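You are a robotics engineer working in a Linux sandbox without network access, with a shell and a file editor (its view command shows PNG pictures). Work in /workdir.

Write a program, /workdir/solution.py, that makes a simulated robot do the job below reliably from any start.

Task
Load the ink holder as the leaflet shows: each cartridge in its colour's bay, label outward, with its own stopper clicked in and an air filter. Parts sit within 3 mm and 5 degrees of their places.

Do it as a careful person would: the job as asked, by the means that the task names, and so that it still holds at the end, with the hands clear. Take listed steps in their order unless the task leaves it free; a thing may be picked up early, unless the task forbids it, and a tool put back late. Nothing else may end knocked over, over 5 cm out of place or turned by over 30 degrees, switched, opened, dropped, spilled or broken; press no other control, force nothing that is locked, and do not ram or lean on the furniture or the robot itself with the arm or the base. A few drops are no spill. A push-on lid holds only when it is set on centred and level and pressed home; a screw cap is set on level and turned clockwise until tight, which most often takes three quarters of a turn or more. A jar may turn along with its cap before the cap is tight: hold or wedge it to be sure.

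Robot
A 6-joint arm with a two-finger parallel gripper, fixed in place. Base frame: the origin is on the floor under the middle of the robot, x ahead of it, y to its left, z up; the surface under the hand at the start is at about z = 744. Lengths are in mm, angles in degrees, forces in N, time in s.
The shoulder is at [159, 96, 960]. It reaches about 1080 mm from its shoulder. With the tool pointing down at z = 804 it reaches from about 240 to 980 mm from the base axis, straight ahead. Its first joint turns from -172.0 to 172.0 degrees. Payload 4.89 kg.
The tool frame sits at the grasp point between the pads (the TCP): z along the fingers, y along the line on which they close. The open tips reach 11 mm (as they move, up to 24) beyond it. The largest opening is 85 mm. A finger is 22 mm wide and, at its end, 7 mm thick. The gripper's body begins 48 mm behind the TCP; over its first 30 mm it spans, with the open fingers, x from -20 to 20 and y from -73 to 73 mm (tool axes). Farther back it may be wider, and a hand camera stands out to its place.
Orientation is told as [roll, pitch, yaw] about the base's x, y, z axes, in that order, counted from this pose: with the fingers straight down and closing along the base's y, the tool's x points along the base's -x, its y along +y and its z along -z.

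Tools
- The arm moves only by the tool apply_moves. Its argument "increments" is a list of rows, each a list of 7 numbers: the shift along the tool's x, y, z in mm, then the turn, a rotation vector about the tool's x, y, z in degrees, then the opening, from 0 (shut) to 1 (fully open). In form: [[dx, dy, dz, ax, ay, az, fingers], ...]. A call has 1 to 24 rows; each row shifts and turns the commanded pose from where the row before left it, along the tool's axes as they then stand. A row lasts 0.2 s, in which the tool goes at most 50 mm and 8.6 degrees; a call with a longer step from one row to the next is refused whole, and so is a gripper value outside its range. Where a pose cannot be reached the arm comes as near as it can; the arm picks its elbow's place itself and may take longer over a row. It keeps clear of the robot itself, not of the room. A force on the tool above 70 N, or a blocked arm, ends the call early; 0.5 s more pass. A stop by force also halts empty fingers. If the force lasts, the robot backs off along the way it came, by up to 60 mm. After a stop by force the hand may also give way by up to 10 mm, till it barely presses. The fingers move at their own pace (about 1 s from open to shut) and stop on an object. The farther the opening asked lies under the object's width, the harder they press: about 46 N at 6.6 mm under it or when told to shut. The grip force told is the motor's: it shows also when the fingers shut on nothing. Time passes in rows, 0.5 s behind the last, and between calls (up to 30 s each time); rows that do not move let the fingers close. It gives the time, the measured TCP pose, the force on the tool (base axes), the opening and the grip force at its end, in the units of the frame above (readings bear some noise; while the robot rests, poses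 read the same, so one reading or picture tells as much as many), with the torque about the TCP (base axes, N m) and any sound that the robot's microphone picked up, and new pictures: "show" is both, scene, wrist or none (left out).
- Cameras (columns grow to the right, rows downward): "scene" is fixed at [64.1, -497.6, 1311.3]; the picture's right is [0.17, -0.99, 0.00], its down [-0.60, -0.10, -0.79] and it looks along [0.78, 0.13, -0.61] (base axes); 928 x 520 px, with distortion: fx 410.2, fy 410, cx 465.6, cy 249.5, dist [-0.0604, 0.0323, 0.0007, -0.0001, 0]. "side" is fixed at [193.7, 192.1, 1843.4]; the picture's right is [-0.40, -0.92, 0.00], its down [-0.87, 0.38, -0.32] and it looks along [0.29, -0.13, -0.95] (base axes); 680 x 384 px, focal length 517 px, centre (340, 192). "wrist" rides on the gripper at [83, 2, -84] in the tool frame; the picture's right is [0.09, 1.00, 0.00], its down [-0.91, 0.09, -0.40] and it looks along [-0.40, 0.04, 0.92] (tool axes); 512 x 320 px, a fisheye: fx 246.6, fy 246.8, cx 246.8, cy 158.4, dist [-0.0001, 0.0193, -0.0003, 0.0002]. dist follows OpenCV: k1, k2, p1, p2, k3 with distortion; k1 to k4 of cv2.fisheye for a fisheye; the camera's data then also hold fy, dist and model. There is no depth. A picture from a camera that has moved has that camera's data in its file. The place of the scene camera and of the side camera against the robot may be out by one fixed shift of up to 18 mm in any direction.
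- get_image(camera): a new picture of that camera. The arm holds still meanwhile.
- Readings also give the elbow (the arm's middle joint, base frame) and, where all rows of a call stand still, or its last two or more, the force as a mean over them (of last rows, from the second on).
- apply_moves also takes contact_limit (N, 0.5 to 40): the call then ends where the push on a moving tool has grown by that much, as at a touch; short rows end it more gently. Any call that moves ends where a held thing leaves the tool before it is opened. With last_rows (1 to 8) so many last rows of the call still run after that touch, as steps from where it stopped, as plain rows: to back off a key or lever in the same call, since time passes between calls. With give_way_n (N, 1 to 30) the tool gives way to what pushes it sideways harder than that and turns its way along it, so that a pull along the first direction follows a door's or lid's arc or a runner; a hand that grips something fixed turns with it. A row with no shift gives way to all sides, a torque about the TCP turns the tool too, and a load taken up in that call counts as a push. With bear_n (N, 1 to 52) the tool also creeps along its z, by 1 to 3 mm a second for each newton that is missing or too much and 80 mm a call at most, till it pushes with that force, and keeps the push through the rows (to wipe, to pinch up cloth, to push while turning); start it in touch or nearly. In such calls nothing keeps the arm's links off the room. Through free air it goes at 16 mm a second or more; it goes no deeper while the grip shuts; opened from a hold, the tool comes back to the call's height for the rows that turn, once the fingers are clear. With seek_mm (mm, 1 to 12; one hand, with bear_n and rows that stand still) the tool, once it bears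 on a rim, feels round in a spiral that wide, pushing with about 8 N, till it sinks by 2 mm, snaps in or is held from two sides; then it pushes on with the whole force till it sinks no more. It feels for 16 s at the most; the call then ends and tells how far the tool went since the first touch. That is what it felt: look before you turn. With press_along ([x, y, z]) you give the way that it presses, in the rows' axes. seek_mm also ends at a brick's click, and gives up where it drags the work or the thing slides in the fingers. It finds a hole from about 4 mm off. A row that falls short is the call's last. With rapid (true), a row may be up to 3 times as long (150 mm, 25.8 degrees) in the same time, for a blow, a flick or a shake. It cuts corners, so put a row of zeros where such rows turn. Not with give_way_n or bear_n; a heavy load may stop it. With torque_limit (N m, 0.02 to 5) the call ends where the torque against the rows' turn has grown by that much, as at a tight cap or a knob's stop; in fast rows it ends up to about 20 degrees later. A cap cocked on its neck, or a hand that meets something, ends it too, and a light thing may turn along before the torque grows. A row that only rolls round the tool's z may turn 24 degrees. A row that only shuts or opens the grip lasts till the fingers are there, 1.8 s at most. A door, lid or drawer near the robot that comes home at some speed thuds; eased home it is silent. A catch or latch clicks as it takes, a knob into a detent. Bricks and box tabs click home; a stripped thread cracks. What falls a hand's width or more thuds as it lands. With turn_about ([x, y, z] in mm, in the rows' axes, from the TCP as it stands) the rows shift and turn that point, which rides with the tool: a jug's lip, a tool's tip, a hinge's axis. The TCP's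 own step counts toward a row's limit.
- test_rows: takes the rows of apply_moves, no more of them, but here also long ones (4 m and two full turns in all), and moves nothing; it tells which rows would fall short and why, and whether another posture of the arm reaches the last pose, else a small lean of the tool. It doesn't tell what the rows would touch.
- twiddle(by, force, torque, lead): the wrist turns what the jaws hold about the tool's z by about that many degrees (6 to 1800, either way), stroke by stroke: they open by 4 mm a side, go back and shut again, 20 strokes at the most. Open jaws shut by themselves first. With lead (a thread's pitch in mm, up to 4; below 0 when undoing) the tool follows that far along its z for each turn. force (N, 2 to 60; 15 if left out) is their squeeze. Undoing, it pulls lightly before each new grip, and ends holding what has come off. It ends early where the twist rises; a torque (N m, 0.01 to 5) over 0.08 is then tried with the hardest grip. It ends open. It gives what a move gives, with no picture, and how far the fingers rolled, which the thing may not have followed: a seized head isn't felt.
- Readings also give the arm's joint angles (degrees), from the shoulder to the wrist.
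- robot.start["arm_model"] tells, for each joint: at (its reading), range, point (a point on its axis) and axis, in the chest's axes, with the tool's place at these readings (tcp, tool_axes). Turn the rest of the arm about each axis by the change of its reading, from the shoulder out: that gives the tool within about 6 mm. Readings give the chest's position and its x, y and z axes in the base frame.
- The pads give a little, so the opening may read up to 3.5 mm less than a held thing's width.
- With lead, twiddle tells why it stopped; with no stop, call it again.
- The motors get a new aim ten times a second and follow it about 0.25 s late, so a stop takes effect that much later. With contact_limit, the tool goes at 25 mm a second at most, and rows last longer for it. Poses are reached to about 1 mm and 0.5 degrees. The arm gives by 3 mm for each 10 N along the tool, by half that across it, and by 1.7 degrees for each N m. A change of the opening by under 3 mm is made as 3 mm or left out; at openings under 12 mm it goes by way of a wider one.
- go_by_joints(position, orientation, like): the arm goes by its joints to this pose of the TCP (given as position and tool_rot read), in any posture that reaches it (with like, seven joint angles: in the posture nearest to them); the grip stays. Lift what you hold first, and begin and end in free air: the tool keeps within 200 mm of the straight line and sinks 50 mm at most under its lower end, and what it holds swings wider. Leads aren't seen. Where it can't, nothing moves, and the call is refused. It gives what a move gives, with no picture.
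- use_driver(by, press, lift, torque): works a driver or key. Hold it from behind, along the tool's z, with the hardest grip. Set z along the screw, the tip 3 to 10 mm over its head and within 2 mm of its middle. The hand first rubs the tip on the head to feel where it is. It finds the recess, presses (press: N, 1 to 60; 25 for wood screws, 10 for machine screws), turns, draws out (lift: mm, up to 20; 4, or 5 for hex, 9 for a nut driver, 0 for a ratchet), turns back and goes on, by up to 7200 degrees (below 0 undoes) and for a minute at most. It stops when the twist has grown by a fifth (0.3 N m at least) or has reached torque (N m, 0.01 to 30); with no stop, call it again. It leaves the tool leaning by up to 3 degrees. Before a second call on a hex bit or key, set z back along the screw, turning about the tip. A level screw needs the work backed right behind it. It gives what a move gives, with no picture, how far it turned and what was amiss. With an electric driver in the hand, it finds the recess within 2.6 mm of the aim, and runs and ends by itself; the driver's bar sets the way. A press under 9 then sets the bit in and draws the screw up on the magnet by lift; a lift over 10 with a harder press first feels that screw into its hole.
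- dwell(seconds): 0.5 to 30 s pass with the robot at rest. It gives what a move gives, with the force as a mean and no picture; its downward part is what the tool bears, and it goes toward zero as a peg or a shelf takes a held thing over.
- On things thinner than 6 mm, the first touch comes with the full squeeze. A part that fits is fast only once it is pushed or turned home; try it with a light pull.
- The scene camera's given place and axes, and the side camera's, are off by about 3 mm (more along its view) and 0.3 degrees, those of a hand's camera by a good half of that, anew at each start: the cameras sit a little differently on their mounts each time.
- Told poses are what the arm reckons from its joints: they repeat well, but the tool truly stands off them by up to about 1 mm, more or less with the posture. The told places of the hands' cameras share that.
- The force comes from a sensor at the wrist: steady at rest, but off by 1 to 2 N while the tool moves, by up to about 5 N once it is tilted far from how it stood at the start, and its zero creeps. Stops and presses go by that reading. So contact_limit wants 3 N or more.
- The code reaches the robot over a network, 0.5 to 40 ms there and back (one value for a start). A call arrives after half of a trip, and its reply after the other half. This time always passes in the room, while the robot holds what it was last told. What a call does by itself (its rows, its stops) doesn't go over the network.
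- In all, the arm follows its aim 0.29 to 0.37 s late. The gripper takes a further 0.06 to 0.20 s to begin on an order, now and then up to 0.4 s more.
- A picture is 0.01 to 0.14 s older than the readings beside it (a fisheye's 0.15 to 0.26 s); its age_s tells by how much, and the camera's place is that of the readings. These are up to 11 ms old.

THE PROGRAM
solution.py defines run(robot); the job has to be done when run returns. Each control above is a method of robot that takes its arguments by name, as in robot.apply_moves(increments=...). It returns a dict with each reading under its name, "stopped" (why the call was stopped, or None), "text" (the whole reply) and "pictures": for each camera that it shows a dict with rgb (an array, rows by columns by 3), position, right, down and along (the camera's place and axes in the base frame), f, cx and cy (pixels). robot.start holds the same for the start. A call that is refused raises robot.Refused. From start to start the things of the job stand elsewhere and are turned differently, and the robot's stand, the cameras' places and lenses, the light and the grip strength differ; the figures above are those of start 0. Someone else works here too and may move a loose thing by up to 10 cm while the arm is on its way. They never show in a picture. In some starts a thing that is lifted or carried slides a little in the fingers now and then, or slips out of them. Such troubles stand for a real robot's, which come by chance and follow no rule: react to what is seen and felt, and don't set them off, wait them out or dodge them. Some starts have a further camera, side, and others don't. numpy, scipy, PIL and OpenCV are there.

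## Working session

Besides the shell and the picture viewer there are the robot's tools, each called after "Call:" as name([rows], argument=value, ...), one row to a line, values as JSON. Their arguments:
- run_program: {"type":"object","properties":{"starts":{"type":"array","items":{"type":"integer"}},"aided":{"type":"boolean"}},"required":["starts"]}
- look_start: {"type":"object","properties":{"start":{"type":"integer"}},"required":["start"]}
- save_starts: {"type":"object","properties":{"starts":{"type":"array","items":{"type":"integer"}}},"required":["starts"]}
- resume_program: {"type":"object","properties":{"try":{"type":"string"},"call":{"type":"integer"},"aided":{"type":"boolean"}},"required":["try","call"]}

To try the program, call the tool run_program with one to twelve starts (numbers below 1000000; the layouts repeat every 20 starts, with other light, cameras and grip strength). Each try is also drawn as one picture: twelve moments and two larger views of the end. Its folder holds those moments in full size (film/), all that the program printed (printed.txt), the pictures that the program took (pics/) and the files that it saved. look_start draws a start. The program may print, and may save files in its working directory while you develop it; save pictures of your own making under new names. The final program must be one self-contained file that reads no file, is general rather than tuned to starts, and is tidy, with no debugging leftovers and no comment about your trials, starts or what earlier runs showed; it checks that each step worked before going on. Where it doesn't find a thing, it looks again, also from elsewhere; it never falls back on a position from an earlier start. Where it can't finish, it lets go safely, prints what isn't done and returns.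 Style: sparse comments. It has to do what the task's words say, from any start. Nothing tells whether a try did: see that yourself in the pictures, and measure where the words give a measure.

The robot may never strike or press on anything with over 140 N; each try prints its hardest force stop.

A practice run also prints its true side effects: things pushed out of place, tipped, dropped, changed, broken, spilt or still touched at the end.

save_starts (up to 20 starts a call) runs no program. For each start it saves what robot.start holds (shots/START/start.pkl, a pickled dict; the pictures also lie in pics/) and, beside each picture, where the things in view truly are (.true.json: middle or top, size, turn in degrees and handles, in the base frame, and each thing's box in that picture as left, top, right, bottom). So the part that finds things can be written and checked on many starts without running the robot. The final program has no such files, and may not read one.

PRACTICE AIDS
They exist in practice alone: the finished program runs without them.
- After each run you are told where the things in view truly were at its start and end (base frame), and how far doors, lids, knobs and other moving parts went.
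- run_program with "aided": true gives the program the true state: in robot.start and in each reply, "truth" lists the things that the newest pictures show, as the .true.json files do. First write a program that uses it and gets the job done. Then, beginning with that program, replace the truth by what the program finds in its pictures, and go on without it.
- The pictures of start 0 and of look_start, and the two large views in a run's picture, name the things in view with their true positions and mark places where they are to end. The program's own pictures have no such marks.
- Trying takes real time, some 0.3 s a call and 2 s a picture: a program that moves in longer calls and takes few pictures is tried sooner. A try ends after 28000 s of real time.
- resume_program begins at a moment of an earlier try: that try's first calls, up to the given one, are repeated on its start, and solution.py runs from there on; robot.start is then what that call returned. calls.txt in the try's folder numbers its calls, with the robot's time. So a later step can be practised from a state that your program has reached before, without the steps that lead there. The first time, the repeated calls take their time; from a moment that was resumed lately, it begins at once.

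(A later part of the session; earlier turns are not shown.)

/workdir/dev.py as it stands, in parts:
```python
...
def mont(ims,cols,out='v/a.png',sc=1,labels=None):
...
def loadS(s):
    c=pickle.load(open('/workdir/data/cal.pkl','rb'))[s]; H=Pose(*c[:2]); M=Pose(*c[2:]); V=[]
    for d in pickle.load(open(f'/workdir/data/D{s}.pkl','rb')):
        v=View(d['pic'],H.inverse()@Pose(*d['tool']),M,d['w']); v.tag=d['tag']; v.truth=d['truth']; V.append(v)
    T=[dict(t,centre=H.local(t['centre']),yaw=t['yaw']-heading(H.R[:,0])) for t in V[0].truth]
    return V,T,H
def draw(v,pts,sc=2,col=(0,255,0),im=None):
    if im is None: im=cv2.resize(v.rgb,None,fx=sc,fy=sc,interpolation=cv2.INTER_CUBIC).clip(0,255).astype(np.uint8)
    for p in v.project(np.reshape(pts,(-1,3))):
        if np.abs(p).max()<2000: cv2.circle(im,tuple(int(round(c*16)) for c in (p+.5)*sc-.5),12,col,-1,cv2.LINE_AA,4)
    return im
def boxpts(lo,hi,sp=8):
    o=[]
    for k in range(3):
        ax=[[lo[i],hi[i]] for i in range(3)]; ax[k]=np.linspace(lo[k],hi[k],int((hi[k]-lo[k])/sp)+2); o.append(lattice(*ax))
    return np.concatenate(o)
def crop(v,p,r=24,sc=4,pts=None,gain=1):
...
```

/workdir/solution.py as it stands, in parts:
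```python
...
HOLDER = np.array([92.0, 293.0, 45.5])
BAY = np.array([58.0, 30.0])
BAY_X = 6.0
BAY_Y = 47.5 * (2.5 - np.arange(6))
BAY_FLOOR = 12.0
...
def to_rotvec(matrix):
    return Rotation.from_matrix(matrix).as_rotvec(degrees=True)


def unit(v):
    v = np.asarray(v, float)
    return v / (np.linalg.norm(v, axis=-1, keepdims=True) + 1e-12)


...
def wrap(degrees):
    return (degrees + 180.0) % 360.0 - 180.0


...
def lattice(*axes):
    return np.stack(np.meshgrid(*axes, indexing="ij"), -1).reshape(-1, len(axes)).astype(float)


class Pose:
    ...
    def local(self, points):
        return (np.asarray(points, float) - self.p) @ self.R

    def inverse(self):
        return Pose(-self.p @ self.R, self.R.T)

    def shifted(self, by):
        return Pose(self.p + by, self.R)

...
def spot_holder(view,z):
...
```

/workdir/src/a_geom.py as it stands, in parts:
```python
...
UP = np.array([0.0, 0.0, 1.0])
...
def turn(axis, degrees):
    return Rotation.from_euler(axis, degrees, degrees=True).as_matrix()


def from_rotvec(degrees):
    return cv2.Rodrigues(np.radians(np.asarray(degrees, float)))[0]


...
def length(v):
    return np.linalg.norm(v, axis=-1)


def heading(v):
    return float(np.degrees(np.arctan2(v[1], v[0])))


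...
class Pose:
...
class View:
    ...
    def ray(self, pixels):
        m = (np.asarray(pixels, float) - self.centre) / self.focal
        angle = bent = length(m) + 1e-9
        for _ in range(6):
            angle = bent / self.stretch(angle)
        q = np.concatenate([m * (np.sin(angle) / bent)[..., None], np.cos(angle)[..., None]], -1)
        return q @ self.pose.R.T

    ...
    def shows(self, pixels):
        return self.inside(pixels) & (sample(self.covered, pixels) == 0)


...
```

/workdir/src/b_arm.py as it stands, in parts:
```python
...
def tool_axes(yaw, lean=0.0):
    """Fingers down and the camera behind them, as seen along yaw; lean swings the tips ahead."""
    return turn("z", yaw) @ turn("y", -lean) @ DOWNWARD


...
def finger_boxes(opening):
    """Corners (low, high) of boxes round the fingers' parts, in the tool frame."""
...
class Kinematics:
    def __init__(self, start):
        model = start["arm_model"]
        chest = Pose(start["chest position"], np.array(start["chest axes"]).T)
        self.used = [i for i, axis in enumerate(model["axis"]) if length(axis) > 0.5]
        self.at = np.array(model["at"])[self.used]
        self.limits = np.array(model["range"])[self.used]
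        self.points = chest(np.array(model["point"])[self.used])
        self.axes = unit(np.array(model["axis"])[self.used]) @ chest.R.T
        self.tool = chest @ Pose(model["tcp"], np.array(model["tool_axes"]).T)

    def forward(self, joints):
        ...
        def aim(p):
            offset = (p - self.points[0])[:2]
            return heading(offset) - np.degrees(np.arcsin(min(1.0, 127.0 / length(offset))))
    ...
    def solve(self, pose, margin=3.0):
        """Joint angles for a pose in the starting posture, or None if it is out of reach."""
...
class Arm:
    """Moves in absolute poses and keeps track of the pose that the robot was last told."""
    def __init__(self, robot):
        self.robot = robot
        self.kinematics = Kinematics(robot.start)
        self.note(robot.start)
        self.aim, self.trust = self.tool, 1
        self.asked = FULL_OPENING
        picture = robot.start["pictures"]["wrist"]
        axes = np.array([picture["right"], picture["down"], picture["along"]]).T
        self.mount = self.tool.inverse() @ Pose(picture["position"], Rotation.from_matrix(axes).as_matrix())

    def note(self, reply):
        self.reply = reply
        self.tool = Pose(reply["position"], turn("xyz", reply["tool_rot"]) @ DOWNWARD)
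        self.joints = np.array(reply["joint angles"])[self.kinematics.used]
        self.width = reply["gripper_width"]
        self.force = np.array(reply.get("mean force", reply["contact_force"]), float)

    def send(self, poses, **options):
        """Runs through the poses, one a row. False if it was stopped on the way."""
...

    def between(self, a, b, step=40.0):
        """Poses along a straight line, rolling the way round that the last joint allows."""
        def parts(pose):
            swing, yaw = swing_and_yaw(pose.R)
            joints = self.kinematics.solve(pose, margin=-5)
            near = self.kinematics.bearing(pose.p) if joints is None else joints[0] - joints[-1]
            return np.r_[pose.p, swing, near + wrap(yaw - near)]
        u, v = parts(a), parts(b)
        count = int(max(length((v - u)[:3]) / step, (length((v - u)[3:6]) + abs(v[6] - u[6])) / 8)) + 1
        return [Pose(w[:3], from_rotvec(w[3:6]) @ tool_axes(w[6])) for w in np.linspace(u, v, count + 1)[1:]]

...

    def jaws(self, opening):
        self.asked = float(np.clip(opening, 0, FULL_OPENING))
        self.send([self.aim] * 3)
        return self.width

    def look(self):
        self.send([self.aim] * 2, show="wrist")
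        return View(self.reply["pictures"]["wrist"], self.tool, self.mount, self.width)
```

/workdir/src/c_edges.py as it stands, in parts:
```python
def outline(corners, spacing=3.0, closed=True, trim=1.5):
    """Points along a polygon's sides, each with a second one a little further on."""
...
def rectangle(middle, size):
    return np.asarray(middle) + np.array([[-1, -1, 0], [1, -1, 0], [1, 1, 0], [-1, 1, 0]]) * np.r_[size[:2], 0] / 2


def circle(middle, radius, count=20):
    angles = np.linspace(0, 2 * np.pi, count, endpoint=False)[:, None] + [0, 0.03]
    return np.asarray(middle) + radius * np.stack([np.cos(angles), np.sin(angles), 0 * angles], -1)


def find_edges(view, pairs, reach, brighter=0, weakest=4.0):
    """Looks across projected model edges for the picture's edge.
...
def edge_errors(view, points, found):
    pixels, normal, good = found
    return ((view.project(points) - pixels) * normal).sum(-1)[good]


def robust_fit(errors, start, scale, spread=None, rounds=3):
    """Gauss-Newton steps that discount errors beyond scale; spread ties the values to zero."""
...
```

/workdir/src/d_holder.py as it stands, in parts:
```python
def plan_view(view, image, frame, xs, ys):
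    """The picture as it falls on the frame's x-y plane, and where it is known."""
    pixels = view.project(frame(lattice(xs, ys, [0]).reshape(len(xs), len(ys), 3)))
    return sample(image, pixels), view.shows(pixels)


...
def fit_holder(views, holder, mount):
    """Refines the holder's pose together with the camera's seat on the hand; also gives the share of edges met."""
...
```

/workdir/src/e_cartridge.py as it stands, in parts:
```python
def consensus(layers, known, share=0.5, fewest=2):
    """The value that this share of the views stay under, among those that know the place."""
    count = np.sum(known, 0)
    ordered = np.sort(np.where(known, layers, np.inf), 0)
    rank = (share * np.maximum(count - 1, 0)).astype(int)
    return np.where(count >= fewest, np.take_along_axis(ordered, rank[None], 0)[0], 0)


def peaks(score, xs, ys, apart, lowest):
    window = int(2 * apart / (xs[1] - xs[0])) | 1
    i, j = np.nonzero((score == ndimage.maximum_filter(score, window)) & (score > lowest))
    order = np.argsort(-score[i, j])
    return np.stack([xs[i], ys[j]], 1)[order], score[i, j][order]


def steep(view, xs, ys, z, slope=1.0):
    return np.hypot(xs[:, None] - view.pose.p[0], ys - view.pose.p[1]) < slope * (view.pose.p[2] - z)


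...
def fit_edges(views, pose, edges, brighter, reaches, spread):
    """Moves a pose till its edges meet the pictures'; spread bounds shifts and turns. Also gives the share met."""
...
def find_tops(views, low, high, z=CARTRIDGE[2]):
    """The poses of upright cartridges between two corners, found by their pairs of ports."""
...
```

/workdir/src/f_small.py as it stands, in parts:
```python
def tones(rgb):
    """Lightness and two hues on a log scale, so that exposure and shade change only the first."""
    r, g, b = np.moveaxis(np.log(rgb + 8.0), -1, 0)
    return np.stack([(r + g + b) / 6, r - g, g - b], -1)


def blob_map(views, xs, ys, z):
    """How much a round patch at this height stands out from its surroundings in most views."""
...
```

View /workdir/v/a.png

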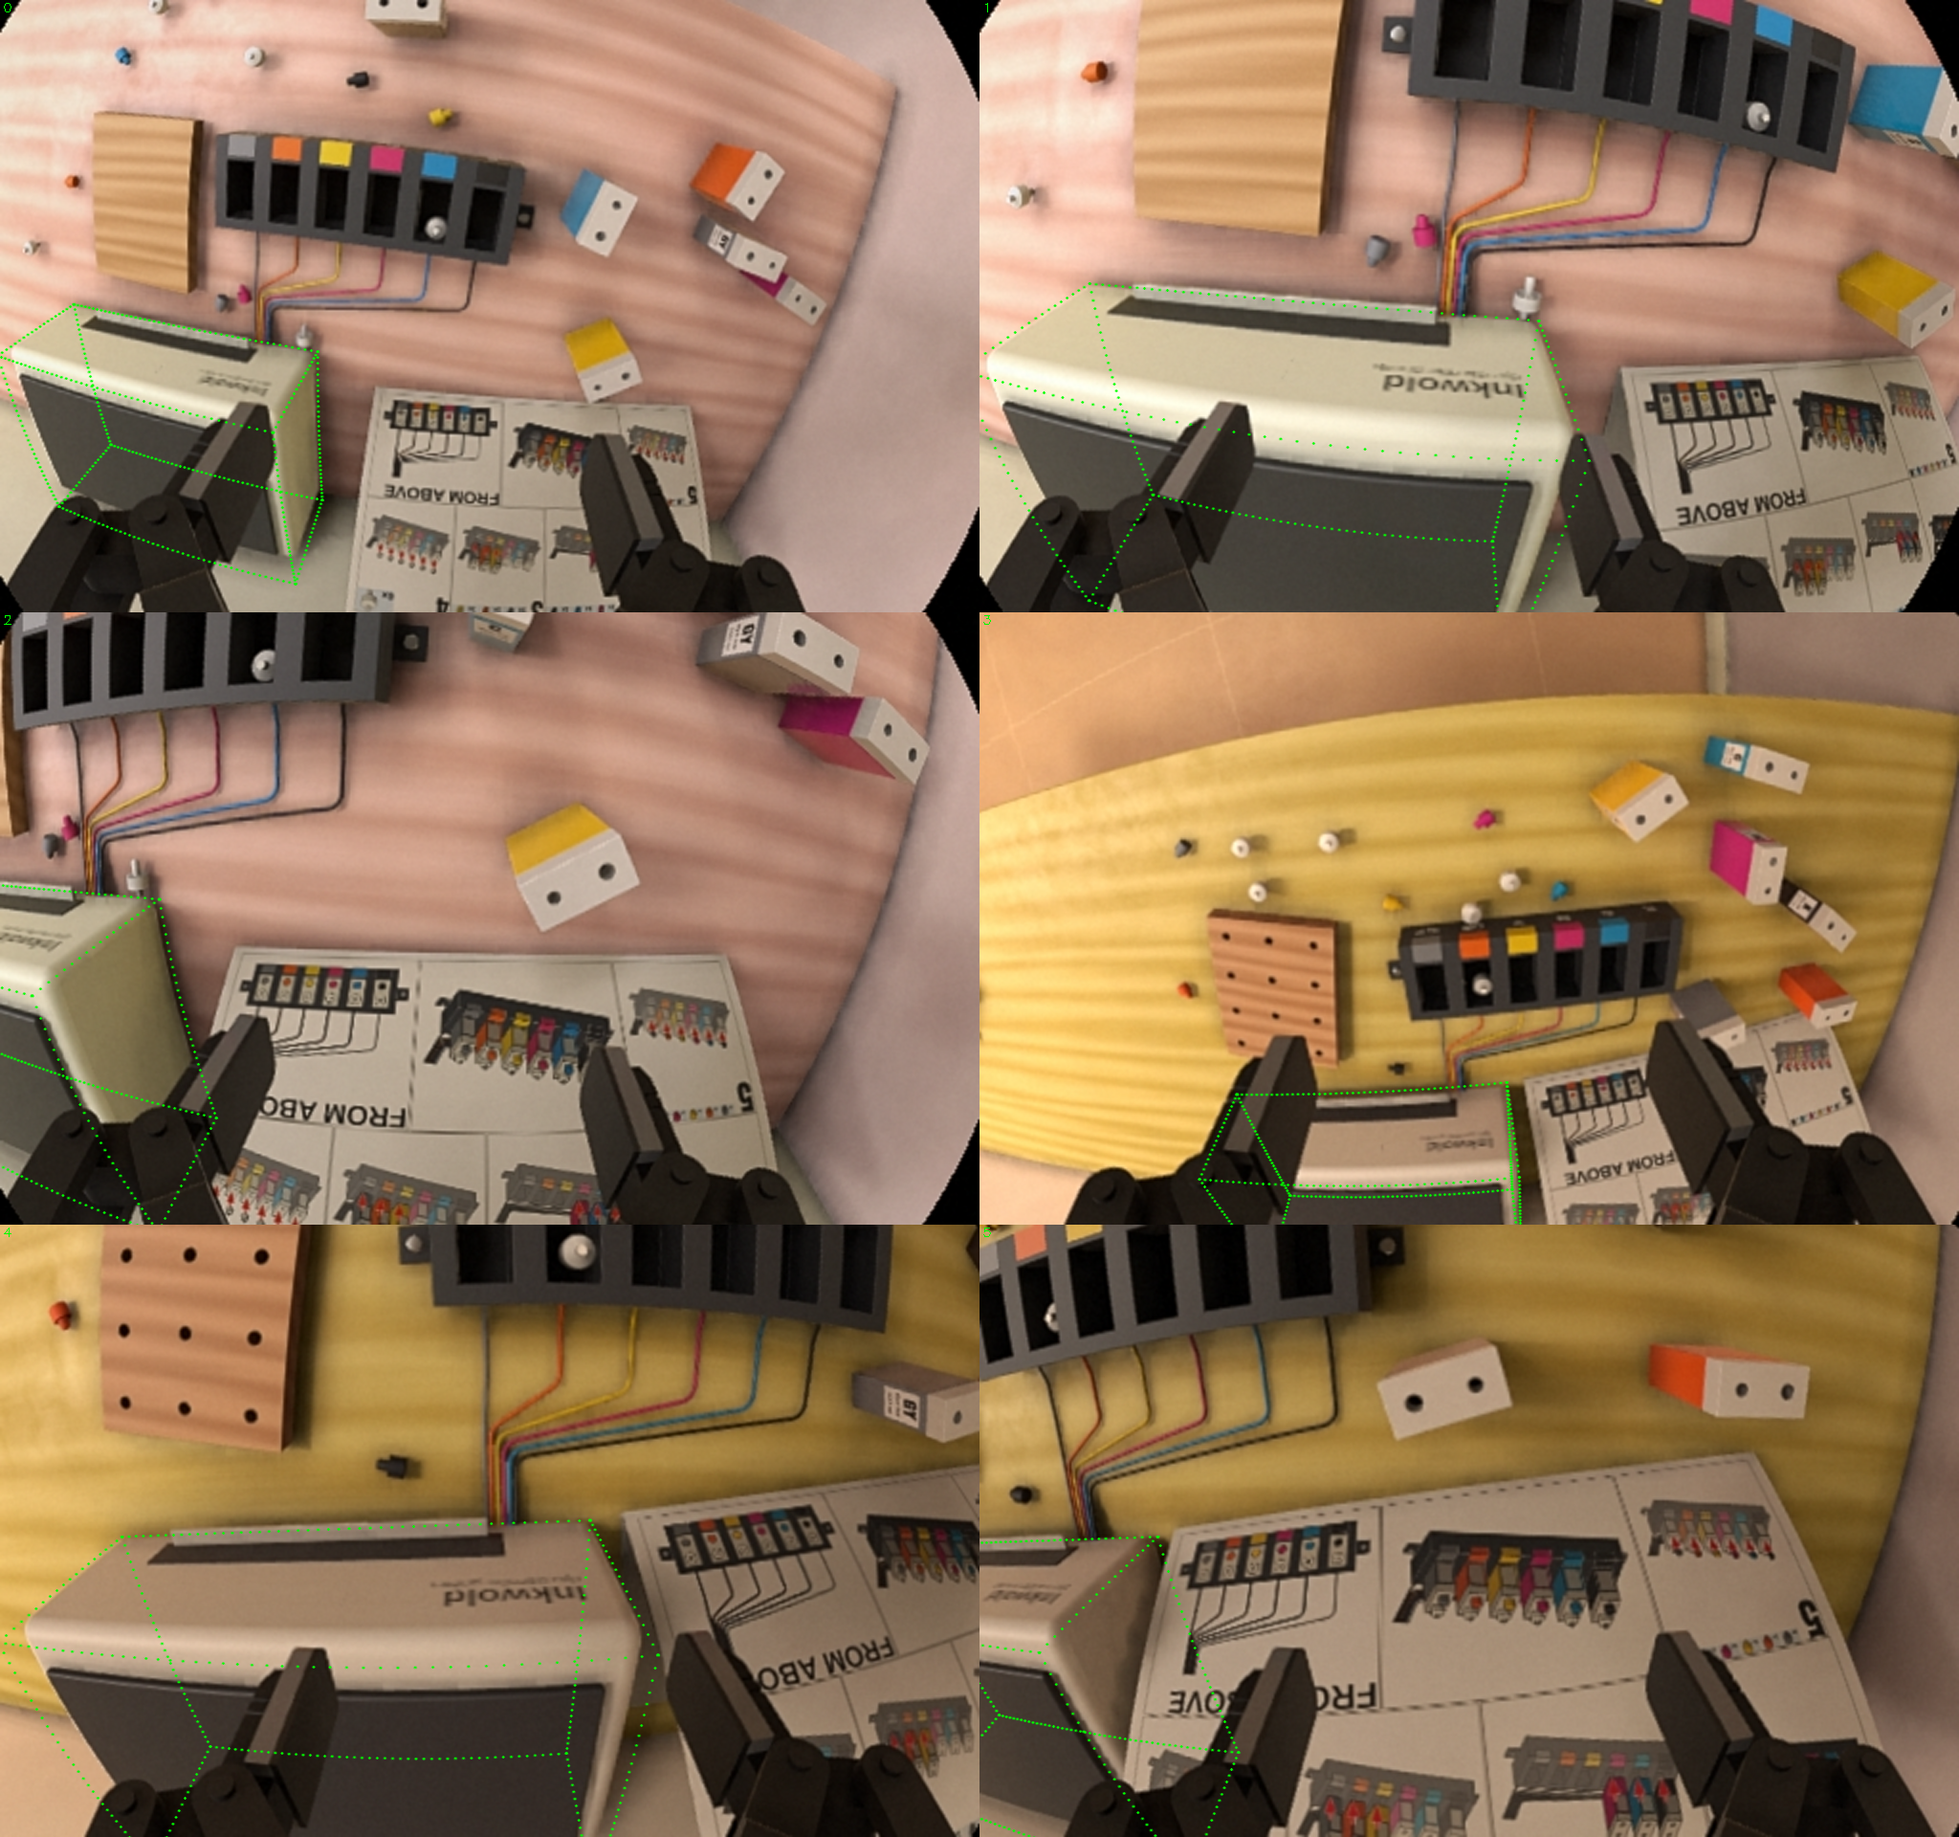

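```bash
cd /workdir && cat >> dev.py <<'E'
def tri(obs):
    A=np.zeros((3,3));b=np.zeros(3)
    for v,px in obs:
        r=v.ray(px); P=np.eye(3)-np.outer(r,r); A+=P; b+=P@v.pose.p
    return np.linalg.solve(A,b)
E
cat > t1.py <<'E'
from dev import *
V0,_,_=loadS(0);V1,_,_=loadS(13)
W=[V0[0],V0[22],V0[24],V1[0],V1[22],V1[24]]
def t(*pts):
    o=[]
    for p in pts:
        p=np.array(p)/.9707; k=int(p[0]//1024+2*(p[1]//640)); o.append((W[k],(p%[1024,640])/2-.25))
    return tri(o)
print('tray',t((1456,312),(256,347),(73,900)),t((1147,290),(97,313)),t((495,1543),(1469,1110)))
print('leaf',t((381,393),(1646,374),(240,961)),t((701,412),(738,968),(1946,364)),t((510,516),(415,1148)))
print('leaf13',t((1547,1094),(633,1535),(1192,1551)),t((1858,1035),(1780,1474)))
print('board',t((1228,924),),) if 0 else 0
print('board',t((1356,1082),(286,1471)),t((193,296),(1339,238)),t((98,280),(1154,218)))
print('lid',t((1553,490),(30,1030)),t((1018,410),(19,382)),t((613,1710),(1528,1208)))
print('wire',t((1778,244),(476,312),(346,818)),t((1478,240),(265,297),(90,842)))
print('ear',t((1403,17),),) if 0 else 0
print('ear',t((419,651),(533,219)),t((420,1261),(1416,984)))
E
python t1.py
```

```text
tray [ 179.92 -119.23   26.49] [ 188.71 -368.39   10.45] [ 180.35 -119.88   27.36]
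leaf [228.45  28.28   5.76] [205.56 423.51   3.56] [278.23 181.43 122.92]
leaf13 [186.77 -21.88   5.88] [124.17 382.07  58.28]
board [ 128.19 -252.44   19.86] [ 138.35 -201.7    13.94] [ 121.73 -322.51   45.73]
lid [218.26 -67.74 142.51] [ 239.54 -429.15  125.16] [219.38 -63.36 146.69]
wire [113.8  118.52   0.96] [ 134.89 -112.15    2.1 ]
ear [  4.9 159.2   2.8] [   5.83 -158.84    3.62]
```

```bash
cd /workdir
cat > src/g_room.py <<'E'


def spot_outline(views, edges, z, low, high, yaws):
    """The place, with its middle between two corners, where a level outline best meets the pictures' edges."""
    size = int(length(edges[:, 0]).max() / 2) + 2
    xs, ys = (np.arange(low[k] - 2 * size, high[k] + 2 * size, 2.0) for k in (0, 1))
    layers, known = [], []
    for view in views:
        image, shown = plan_view(view, tones(view.rgb), Pose(z * UP), xs, ys)
        layers.append(np.minimum(length(np.concatenate(np.gradient(image, axis=(0, 1)), -1)), 0.06))
        known.append(shown & steep(view, xs, ys, z))
    strength = np.float32(consensus(layers, known, 0.4))
    matches = []
    for yaw in yaws:
        pattern = np.zeros((2 * size + 1,) * 2, np.float32)
        i, j = (np.round(edges[:, 0] @ turn("z", yaw).T / 2).astype(int) + size).T[:2]
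        pattern[i, j] = 1
        pattern = cv2.GaussianBlur(pattern, (0, 0), 1) - cv2.GaussianBlur(pattern, (0, 0), 4) / 2
        score = cv2.matchTemplate(strength, pattern, cv2.TM_CCORR)
        i, j = np.unravel_index(score.argmax(), score.shape)
        matches.append((score[i, j] / len(edges), Pose([xs[i + size], ys[j + size], z], turn("z", yaw))))
    return max(matches, key=lambda match: match[0])
E
cat > t1.py <<'E'
from dev import *
o=[]
for s in range(20):
    V,T,H=loadS(s); t0=time.time()
    E=outline(rectangle([0,0,0],[192,136]),4)
    sc,B=spot_outline(V[1:],E,20,(-150,-450),(120,-180),np.arange(-90,90,2))
    near=[v for v in V[1:] if length(v.pose.p[:2]-B.p[:2])<200]
    def pts(x): return (B@Pose(x[:3],from_rotvec(x[3]*UP)))(E*[1+x[4]/192,1+x[5]/136,1])
    x=np.zeros(6)
    for r in (5,3,2,2):
        F=[find_edges(v,pts(x),r,0,3) for v in near]; F=[(a,b,c&v.shows(a)) for v,(a,b,c) in zip(near,F)]
        x=robust_fit(lambda x:np.concatenate([edge_errors(v,pts(x)[:,0],f) for v,f in zip(near,F)]),x,r/4)
    E2=outline([[0,-200,0],[0,200,0]],4,closed=False)
    s2,L=spot_outline(V[1:],E2,4,(100,120),(300,350),np.arange(-25,25,.5))
    print(s,'%.3f'%sc,B.p,heading(B.R[:,0]).__round__(),x,'%.3f'%s2,L.p,round(heading(L.R[:,0])),'%.1fs'%(time.time()-t0))
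    o.append(draw(V[0],np.r_[pts(x)[::2,0],L(E2[::2,0])],1))
mont(o,4,sc=.9)
E
python t1.py
```

```text
0 0.027 [  36. -262.   20.] -4 [ 0.46 -3.92  1.91  0.37  1.08  7.75] 0.035 [216. 222.   4.] 4 1.0s
1 0.027 [  -4. -280.   20.] 0 [ 0.38 -4.6   1.15  0.04  1.63  8.26] 0.035 [212. 176.   4.] 6 1.0s
2 0.027 [ -28. -338.   20.] 56 [ 0.51 -5.49  1.48 -1.04  1.62  7.87] 0.040 [166. 270.   4.] 0 1.0s
3 0.025 [ -48. -240.   20.] -22 [ 0.86 -1.55 -1.23 -0.16  1.9   2.62] 0.040 [192. 262.   4.] -1 1.0s
4 0.025 [  -4. -280.   20.] 0 [ 0.54 -5.    1.2   0.09  1.5   7.99] 0.031 [196. 220.   4.] -2 1.0s
5 0.026 [  -4. -280.   20.] 0 [ 0.59 -4.64  1.27  0.06  1.72  8.15] 0.037 [214. 256.   4.] 0 1.0s
6 0.024 [ -18. -274.   20.] -30 [ 0.94 -1.33  0.8  -0.98  1.73  0.24] 0.034 [204. 186.   4.] 1 1.0s
7 0.023 [  20. -306.   20.] 16 [-0.12 -4.08  1.24  0.33  3.09  8.3 ] 0.033 [218. 204.   4.] 0 1.0s
8 0.026 [  -4. -280.   20.] 0 [ 0.72 -5.01  1.51  0.03  1.5   8.11] 0.038 [190. 218.   4.] 0 1.0s
9 0.028 [  -4. -280.   20.] 0 [ 0.09 -4.88  1.52  0.03  0.55  8.22] 0.037 [200. 196.   4.] 2 0.9s
10 0.023 [ 114. -190.   20.] -90 [ 0.97 -1.42  6.37  0.1  -0.56 -4.36] 0.038 [214. 216.   4.] 0 0.9s
11 0.026 [  -4. -280.   20.] 0 [  0.24   4.33   1.81   0.05   1.57 -10.32] 0.037 [216. 178.   4.] -1 1.0s
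12 0.023 [ -40. -258.   20.] -50 [ 1.38  2.08 -7.61  0.63  0.72  0.7 ] 0.037 [224. 182.   4.] 0 1.0s
13 0.027 [  24. -286.   20.] -12 [-0.5  -2.36  0.5   0.2   1.7   0.51] 0.039 [164. 190.   4.] 6 0.9s
14 0.026 [ -18. -278.   20.] -16 [-0.79 -3.11  1.97  0.38  1.4  -1.33] 0.037 [192. 280.   4.] 4 1.0s
15 0.026 [  -4. -268.   20.] 0 [ 0.4  -2.4   0.38  0.06  1.9   0.37] 0.038 [206. 192.   4.] 0 1.0s
16 0.024 [ 112. -206.   20.] -90 [ 3.1   0.92  4.65  0.21  4.16 -3.92] 0.039 [216. 224.   4.] 2 1.0s
17 0.028 [ -24. -296.   20.] -8 [ 0.38  3.93  1.7  -0.12  1.66  8.18] 0.037 [202. 212.   4.] 1 1.0s
18 0.026 [  -4. -280.   20.] 0 [ 0.26 -4.66  1.83  0.    1.84  7.9 ] 0.036 [218. 258.   4.] 0 1.0s
19 0.027 [   4. -304.   20.] 28 [ 0.94  4.07  1.4  -1.22  1.9   8.02] 0.035 [214. 206.   4.] 0 0.9s
```

View /workdir/v/a.png

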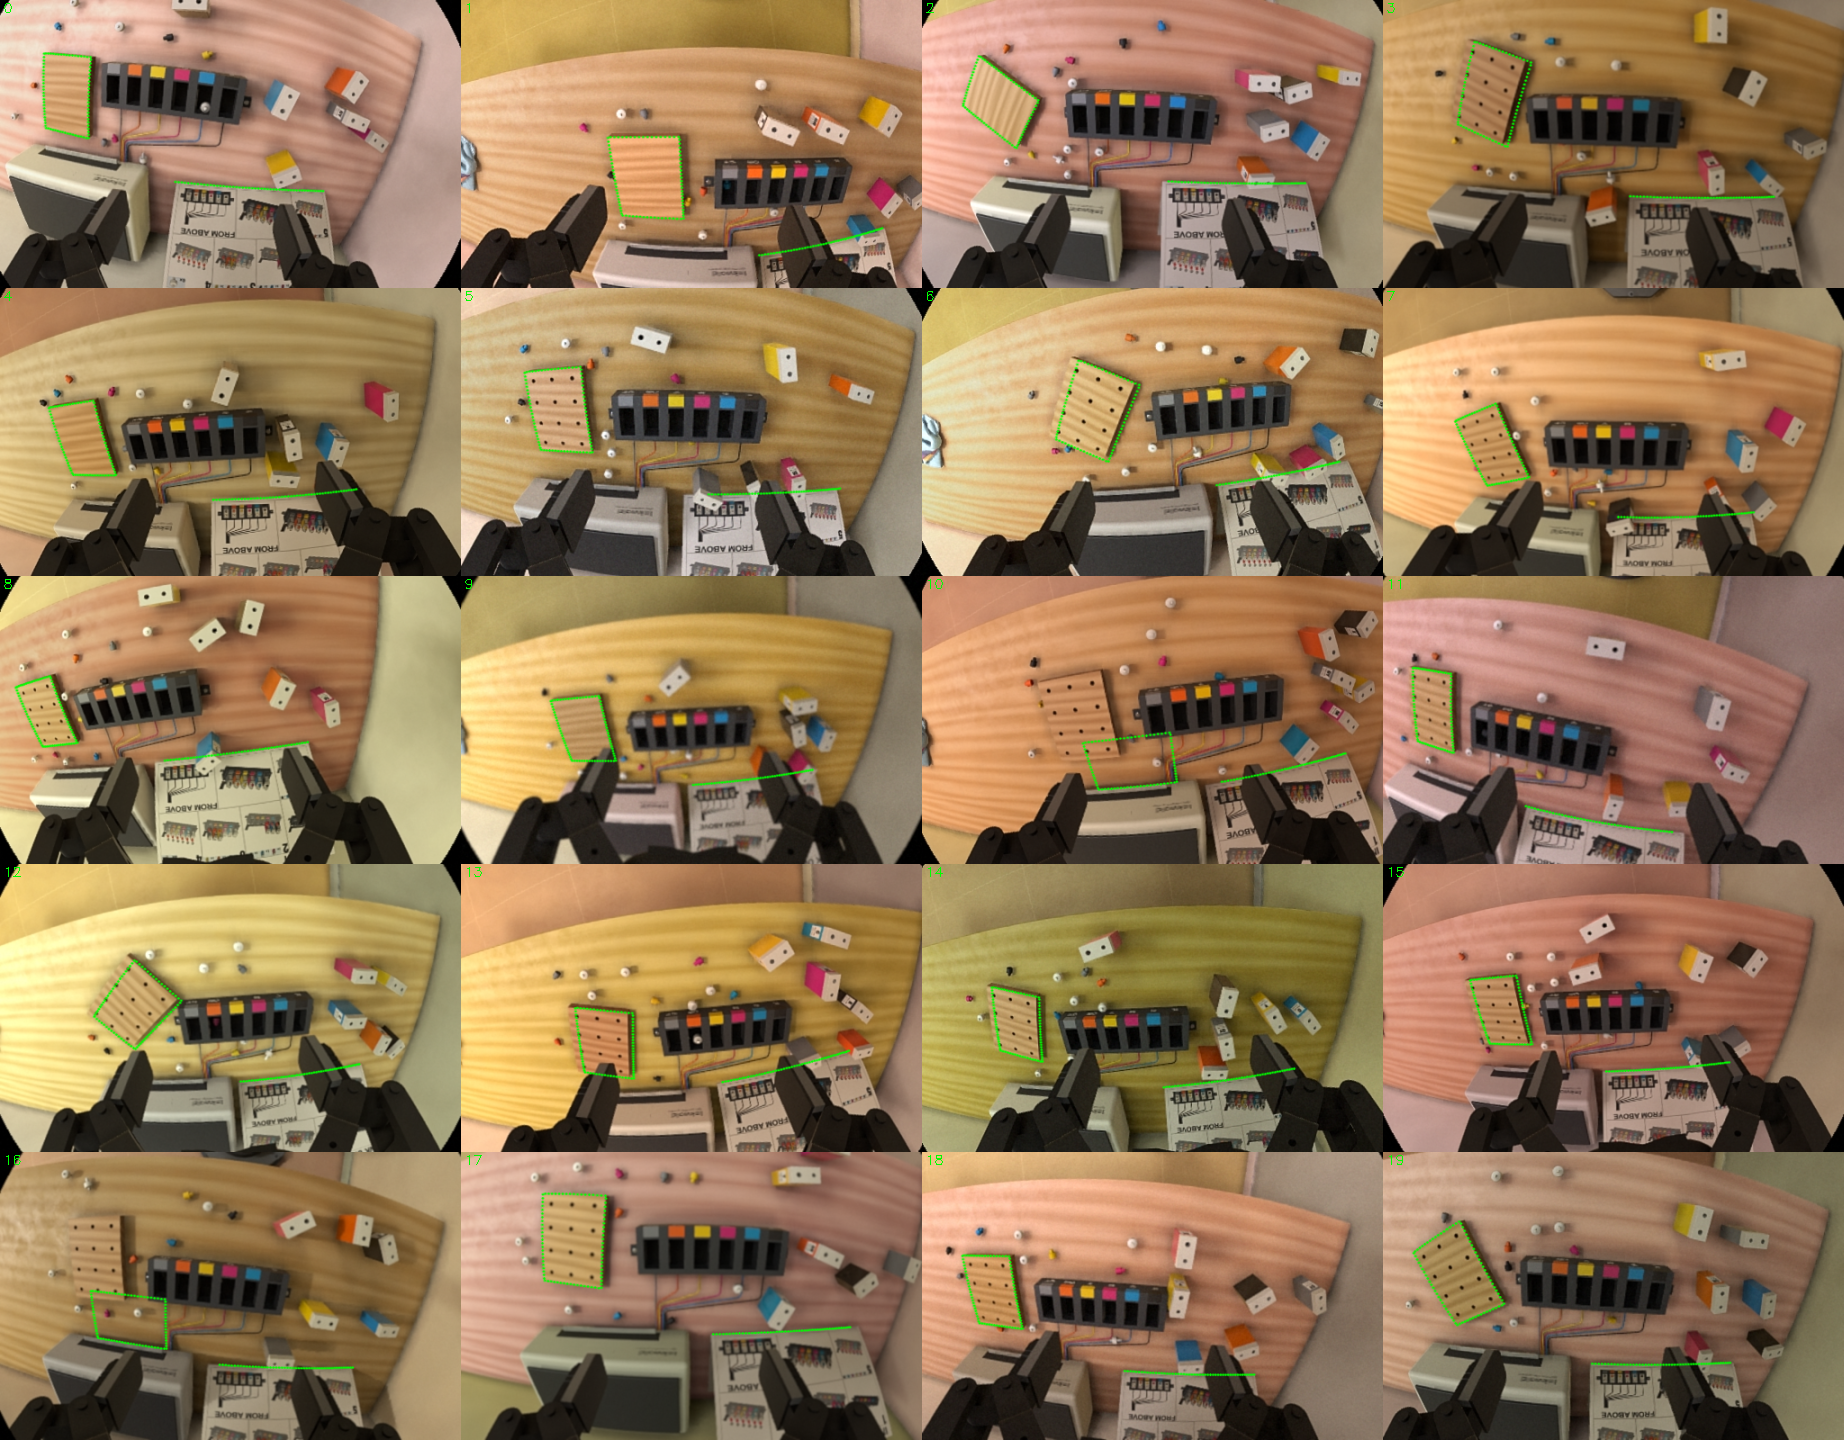

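```bash
cd /workdir && cat > t1.py <<'E'
from dev import *
for s in range(20):
    V,T,H=loadS(s); t0=time.time()
    E=outline(rectangle([0,0,0],[194,144]),4)
    sc,B=spot_outline(V[1:],E,21.5,(-150,-450),(120,-180),np.arange(-90,90,2))
    y=heading(B.R[:,0])
    s2,_=spot_outline(V[1:],E,21.5,(-150,-450),(120,-180),np.arange(y+20,y+160,2))
    near=[v for v in V[1:] if length(v.pose.p[:2]-B.p[:2])<200]
    B2,sh=fit_edges(near,B,E,0,(3,2),[9,9,.01,.01,.01,9])
    print(s,'%.3f %.3f'%(sc,s2),B2.p,'%.1f'%heading(B2.R[:,0]),B2.p-B.p,'%.2f'%sh)
E
python t1.py
```

```text
0 0.037 0.025 [  35.98 -265.93   21.5 ] -3.7 [-0.02  0.07  0.  ] 0.91
1 0.033 0.024 [  -3.73 -284.6    21.5 ] 0.0 [ 0.27 -0.6  -0.  ] 0.92
2 0.036 0.023 [ -23.17 -340.65   21.5 ] 55.0 [ 0.83 -0.65 -0.  ] 0.90
3 0.029 0.023 [ -54.03 -255.71   21.5 ] -22.3 [-0.03  0.29 -0.  ] 0.82
4 0.033 0.024 [  -3.58 -285.01   21.5 ] 0.1 [ 0.42 -1.01 -0.  ] 0.93
5 0.032 0.026 [  -3.5  -284.64   21.5 ] 0.1 [ 0.5  -0.64 -0.  ] 0.94
6 0.029 0.024 [ -25.37 -287.97   21.5 ] -30.9 [ 0.63  0.03 -0.  ] 0.94
7 0.027 0.022 [  21.38 -309.81   21.5 ] 16.3 [-0.62  0.19 -0.  ] 0.84
8 0.035 0.025 [  -3.3 -285.    21.5] 0.0 [ 0.7 -1.  -0. ] 0.96
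9 0.033 0.023 [  -4.31 -284.82   21.5 ] -0.0 [-0.31 -0.82 -0.  ] 0.76
10 0.028 0.021 [  -3.51 -284.65   21.5 ] 0.0 [ 0.49 -0.65  0.  ] 0.92
11 0.035 0.025 [  -3.77 -284.83   21.5 ] 0.0 [ 0.23 -0.83  0.  ] 0.95
12 0.027 0.022 [ -49.05 -268.92   21.5 ] -49.5 [ 0.95 -0.92  0.  ] 0.80
13 0.036 0.024 [  19.88 -302.43   21.5 ] -11.7 [-0.12 -0.43  0.  ] 0.93
14 0.035 0.025 [ -23.33 -294.06   21.5 ] -15.6 [ 0.67 -0.06  0.  ] 0.94
15 0.034 0.024 [  -3.84 -284.63   21.5 ] 0.0 [ 0.16 -0.63 -0.  ] 0.96
16 0.028 0.021 [ -29.98 -291.57   21.5 ] 2.8 [0.02 0.43 0.  ] 0.93
17 0.038 0.022 [ -23.1  -292.16   21.5 ] -8.1 [ 0.9  -0.16  0.  ] 0.97
18 0.035 0.025 [  -3.67 -284.65   21.5 ] -0.0 [ 0.33 -0.65  0.  ] 0.94
19 0.036 0.025 [   2.87 -299.99   21.5 ] 26.8 [ 0.87  0.01 -0.  ] 0.91
```

```bash
cd /workdir && python - <<'E'
s=open('src/b_arm.py').read()
s=s.replace('''    def __init__(self, start):
        model = start["arm_model"]
        chest = Pose(''','''    def __init__(self, start, base):
        model = start["arm_model"]
        chest = base @ Pose(''')
s=s.replace('''        self.kinematics = Kinematics(robot.start)
        self.note(robot.start)
''','''        self.base = Pose()
        self.kinematics = Kinematics(robot.start, self.base)
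        self.note(robot.start)
''')
s=s.replace('''    def note(self, reply):
        self.reply = reply
        self.tool = Pose(''','''    def work_in(self, frame):
        """From now on poses are given in this frame."""
        self.base, self.aim = frame.inverse() @ self.base, frame.inverse() @ self.aim
        self.kinematics = Kinematics(self.robot.start, self.base)
        self.note(self.reply)

    def note(self, reply):
        self.reply = reply
        self.tool = self.base @ Pose(''')
s=s.replace('''self.force = np.array(reply.get("mean force", reply["contact_force"]), float)''','''self.force = self.base.R @ reply.get("mean force", reply["contact_force"])''')
a=s.index('    def between'); b=s.index('    def jaws')
s=s[:a]+'''    def between(self, a, b, step):
        """Poses along a straight line; a wide turn goes the way round that the joints allow."""
        spin = to_rotvec(b.R @ a.R.T)
        u, v = self.kinematics.solve(a, -5), self.kinematics.solve(b, -5)
        direct = u is None or v is None or (length(spin) < 15 and abs(v[-1] - u[-1]) < 180)
        count = int(max(length(b.p - a.p) / step, length(spin) / 8)) + 1
        while True:
            poses = [Pose(a.p + t * (b.p - a.p),
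                          from_rotvec(t * spin) @ a.R if direct else self.kinematics.forward(u + t * (v - u))[0].R)
                     for t in np.linspace(0, 1, count + 1)]
            if all(length(to_rotvec(p.R.T @ q.R)) < 8.2 for p, q in zip(poses, poses[1:])):
                return poses[1:]
            count += 1

    def move(self, *targets, step=40.0, **options):
        poses = []
        for a, b in zip((self.aim, *targets), targets):
            poses += self.between(a, b, step) + [b]
        return self.send(poses, **options)

    def settle(self, target, point=(0, 0, 0), tolerance=0.3):
        """Trims what the joints' friction leaves of the way to a pose, as measured at a point of the tool."""
        for _ in range(5):
            error = (target(point) - self.tool(point)) * [1, 1, 0]
            print("   settle", np.round(target(point) - self.tool(point), 2), np.round(to_rotvec(target.R @ self.tool.R.T), 2)) #DBG
            if length(error) < tolerance:
                break
            trimmed = self.aim.shifted(0.7 * error)
            self.send([trimmed.shifted(3 * UP), trimmed.shifted(3 * UP), trimmed, trimmed])

'''+s[b:]
open('src/b_arm.py','w').write(s)
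E
cat >> src/g_room.py <<'E'


BOARD = np.array([194.0, 144.0, 21.5])
LEAFLET = np.array([400.0, 310.0])
LEAFLET_LEAN = 22.0
TRAVEL_HEIGHT = 160.0


class Box:
    def __init__(self, low, high, frame=Pose()):
        self.frame = frame @ Pose(np.add(low, high) / 2)
        self.half = np.abs(np.subtract(high, low)) / 2

    def distance(self, points):
        beyond = np.abs(self.frame.local(points)) - self.half
        return length(np.maximum(beyond, 0)) + np.minimum(beyond.max(-1), 0)

    def hides(self, eye, points):
        start = self.frame.local(eye)
        way = self.frame.local(points) - start + 1e-9
        middle, half = -start / way, self.half / np.abs(way)
        return np.maximum((middle - half).max(-1), 0) < np.minimum((middle + half).min(-1), 1)

    def surface(self, spacing):
        points = lattice(*(np.linspace(-h, h, int(2 * h / spacing) + 2) for h in self.half))
        return self.frame(points[np.any(np.abs(points) > self.half - 1e-6, 1)])


def fixtures():
    """The holder, the printer that it is piped to and the wall at the bench's end."""
    x, y, z = HOLDER / [2, 2, 1]
    sides = np.r_[y, (BAY_Y[:, None] + [BAY[1] / 2, -BAY[1] / 2]).ravel(), -y].reshape(-1, 2)
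    return [Box([-x, a, 0], [x, b, z]) for a, b in sides] + [
        Box([-x, -y, 0], [BAY_X - BAY[0] / 2, y, z]), Box([BAY_X + BAY[0] / 2, -y, 0], [x, y, z]),
        Box([-x, -y, 0], [x, y, BAY_FLOOR]), Box([-7, -y - 24, 0], [19, y + 24, 5]),
        Box([194, -425, 0], [450, -45, 147]), Box([180, -352, 0], [194, -119, 30]),
        Box([-900, 590, 0], [900, 900, 900])]


def hand_points(opening, camera):
    parts = [Box(low, high).surface(4 if k % 6 < 2 else 10) for k, (low, high) in enumerate(finger_boxes(opening))]
    parts += [Box(low, high).surface(14) for low, high in (
        ([-20, -45, -100], [20, 45, -48]), ([-36, -36, -290], [36, 36, -90]),
        ([-55, -20, -118], [-32, 20, -78]), (camera + [-22, -20, -35], camera + [28, 20, 8]))]
    return np.concatenate(parts)


def clearance(points, boxes, enough=15.0):
    middle = points.mean(0)
    radius = length(points - middle).max()
    return min([box.distance(points).min() for box in boxes if box.distance(middle) < radius + enough] + [enough])


def hidden(eye, points, boxes):
    return np.any([box.hides(eye, points) for box in boxes], 0)
E
cat > src/x_exp.py <<'E'
import pickle,time
np.set_printoptions(precision=2,suppress=True,linewidth=200)
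class X:
    def __init__(s,robot):
        s.a=a=Arm(robot); s.D=[]; s.boxes=fixtures()
        a.move(Pose([560,0,1120],tool_axes(0)))
        sc,H=spot_holder(a.look(),788); V=[]
        for x,y,z,yaw,lean in [(-10,0,170,0,0),(-60,0,170,0,25),(20,0,175,0,-20),(0,0,170,90,0),(0,0,170,-90,0),(0,0,175,-150,0)]:
            a.move(H@Pose([x,y,z],tool_axes(yaw,lean))); V.append(a.look())
        H,a.mount,sh=fit_holder(V,H,a.mount); a.work_in(H); s.H=H
    def truth(s):
        return [dict(t,centre=s.H.local(t['centre']),yaw=t['yaw']-heading(s.H.R[:,0])) for t in s.a.reply.get('truth') or []]
    def snap(s,tag):
        a=s.a; v=a.look(); s.D.append(dict(tag=tag,pic=a.reply['pictures']['wrist'],tool=(a.tool.p,a.tool.R),mount=(a.mount.p,a.mount.R),w=a.width,truth=s.truth())); return v
    def reachable(s,pose):
        k=s.a.kinematics
        for _ in range(40):
            if k.solve(pose) is not None: return pose
            pose=pose.shifted(10*unit((k.points[0]-pose.p)*[1,1,0]))
    def above(s,pose,hang=0):
        low=min(pose(hand_points(s.a.width,s.a.mount.p))[:,2].min(),pose.p[2]-hang)
        return s.reachable(pose.shifted(UP*max(0,TRAVEL_HEIGHT-low)))
    def go(s,pose,hang=0):
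        r=s.a.move(s.above(s.a.aim,hang),s.above(pose,hang),pose)
        if not r: print('STOP',s.a.reply['stopped'])
        return r
    def survey(s):
        V=[]
        for i,x in enumerate((-170,-15,135)):
            ys=np.arange(-440,441,146) if i!=1 else np.arange(-500,401,150)
            for y in ys[::(-1)**i]:
                s.go(s.reachable(Pose([x,y,230],tool_axes(0,-10 if i<2 else 0)))); V.append(s.snap('survey'))
        return V
    def vantage(s,p,wish,boxes):
        pts=hand_points(s.a.width,s.a.mount.p); ring=circle(p,9,8)[:,0]; opts=[]
        for yaw,lean,d in lattice(np.arange(-150,151,30),[0,-15,15],[160,200,250,300]):
            R=tool_axes(yaw,lean); pose=Pose(p-R@s.a.mount([0,0,d]),R)
            opts.append((d+abs(wrap(yaw-wish))+abs(lean)*2+400*hidden(pose(s.a.mount.p),ring,boxes).mean(),pose))
        for c,pose in sorted(opts,key=lambda o:o[0]):
            if s.a.kinematics.solve(pose) is not None and clearance(pose(pts),boxes)>10: return pose
    def save(s): pickle.dump(s.D,open('D.pkl','wb'))
def cartbox(p): return Box([-28,-14,-95],[28,14,0],p)
E
cat > src/x_run.py <<'E'
def run(robot):
    s=X(robot); a=s.a
    try:
        V=s.survey()
        tops=find_tops(V,(-270,-200),(240,560)); print('tops',len(tops))
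        sc,B=spot_outline(V,outline(rectangle([0,0,0],BOARD),4),21.5,(-150,-450),(120,-180),np.arange(-90,90,2))
        sc,L=spot_outline(V,outline([[0,-200,0],[0,200,0]],4,closed=False),4,(100,120),(300,350),np.arange(-25,25,1.))
        s.boxes+=[Box([-97,-72,-21.5],[97,72,0],B),Box([0,-220,0],[20,220,310],L@Pose(R=turn('y',22)))]
        boxes=s.boxes+[cartbox(p) for p in tops]
        pts=hand_points(85,a.mount.p)
        for k,y in enumerate(BAY_Y):
            for z in np.arange(170,290,10):
                R=tool_axes(0,-10); pose=Pose(np.array([BAY_X,y,z])-R@a.mount.p,R)
                if clearance(pose(pts),boxes)>10: break
            s.go(pose); s.snap(('bay',k))
        xs,ys=np.arange(-250,186,2.),np.arange(-560,200,2.)
        M=np.array([blob_map(V,xs,ys,z) for z in (8,19)])
        P,S=peaks(M.max(0),xs,ys,12,0.09)
        P=[np.r_[p,12] for p in P]
        P=[p for p in P if clearance(p[None],boxes)>4][:16]
        for k,p in enumerate(P):
            for wish in (-60,60):
                pose=s.vantage(p,wish,boxes)
                if pose is None: print('no view',p); continue
                s.go(pose); s.snap(('part',k,p))
    finally: s.save()
E
cat > mk.sh <<'E'
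#!/bin/bash
cd /workdir; cat src/[a-g]_*.py src/x_exp.py src/${1:-x_run}.py > solution.py; python -m py_compile solution.py
E
chmod +x mk.sh; ./mk.sh
```

```text
(no output)
```

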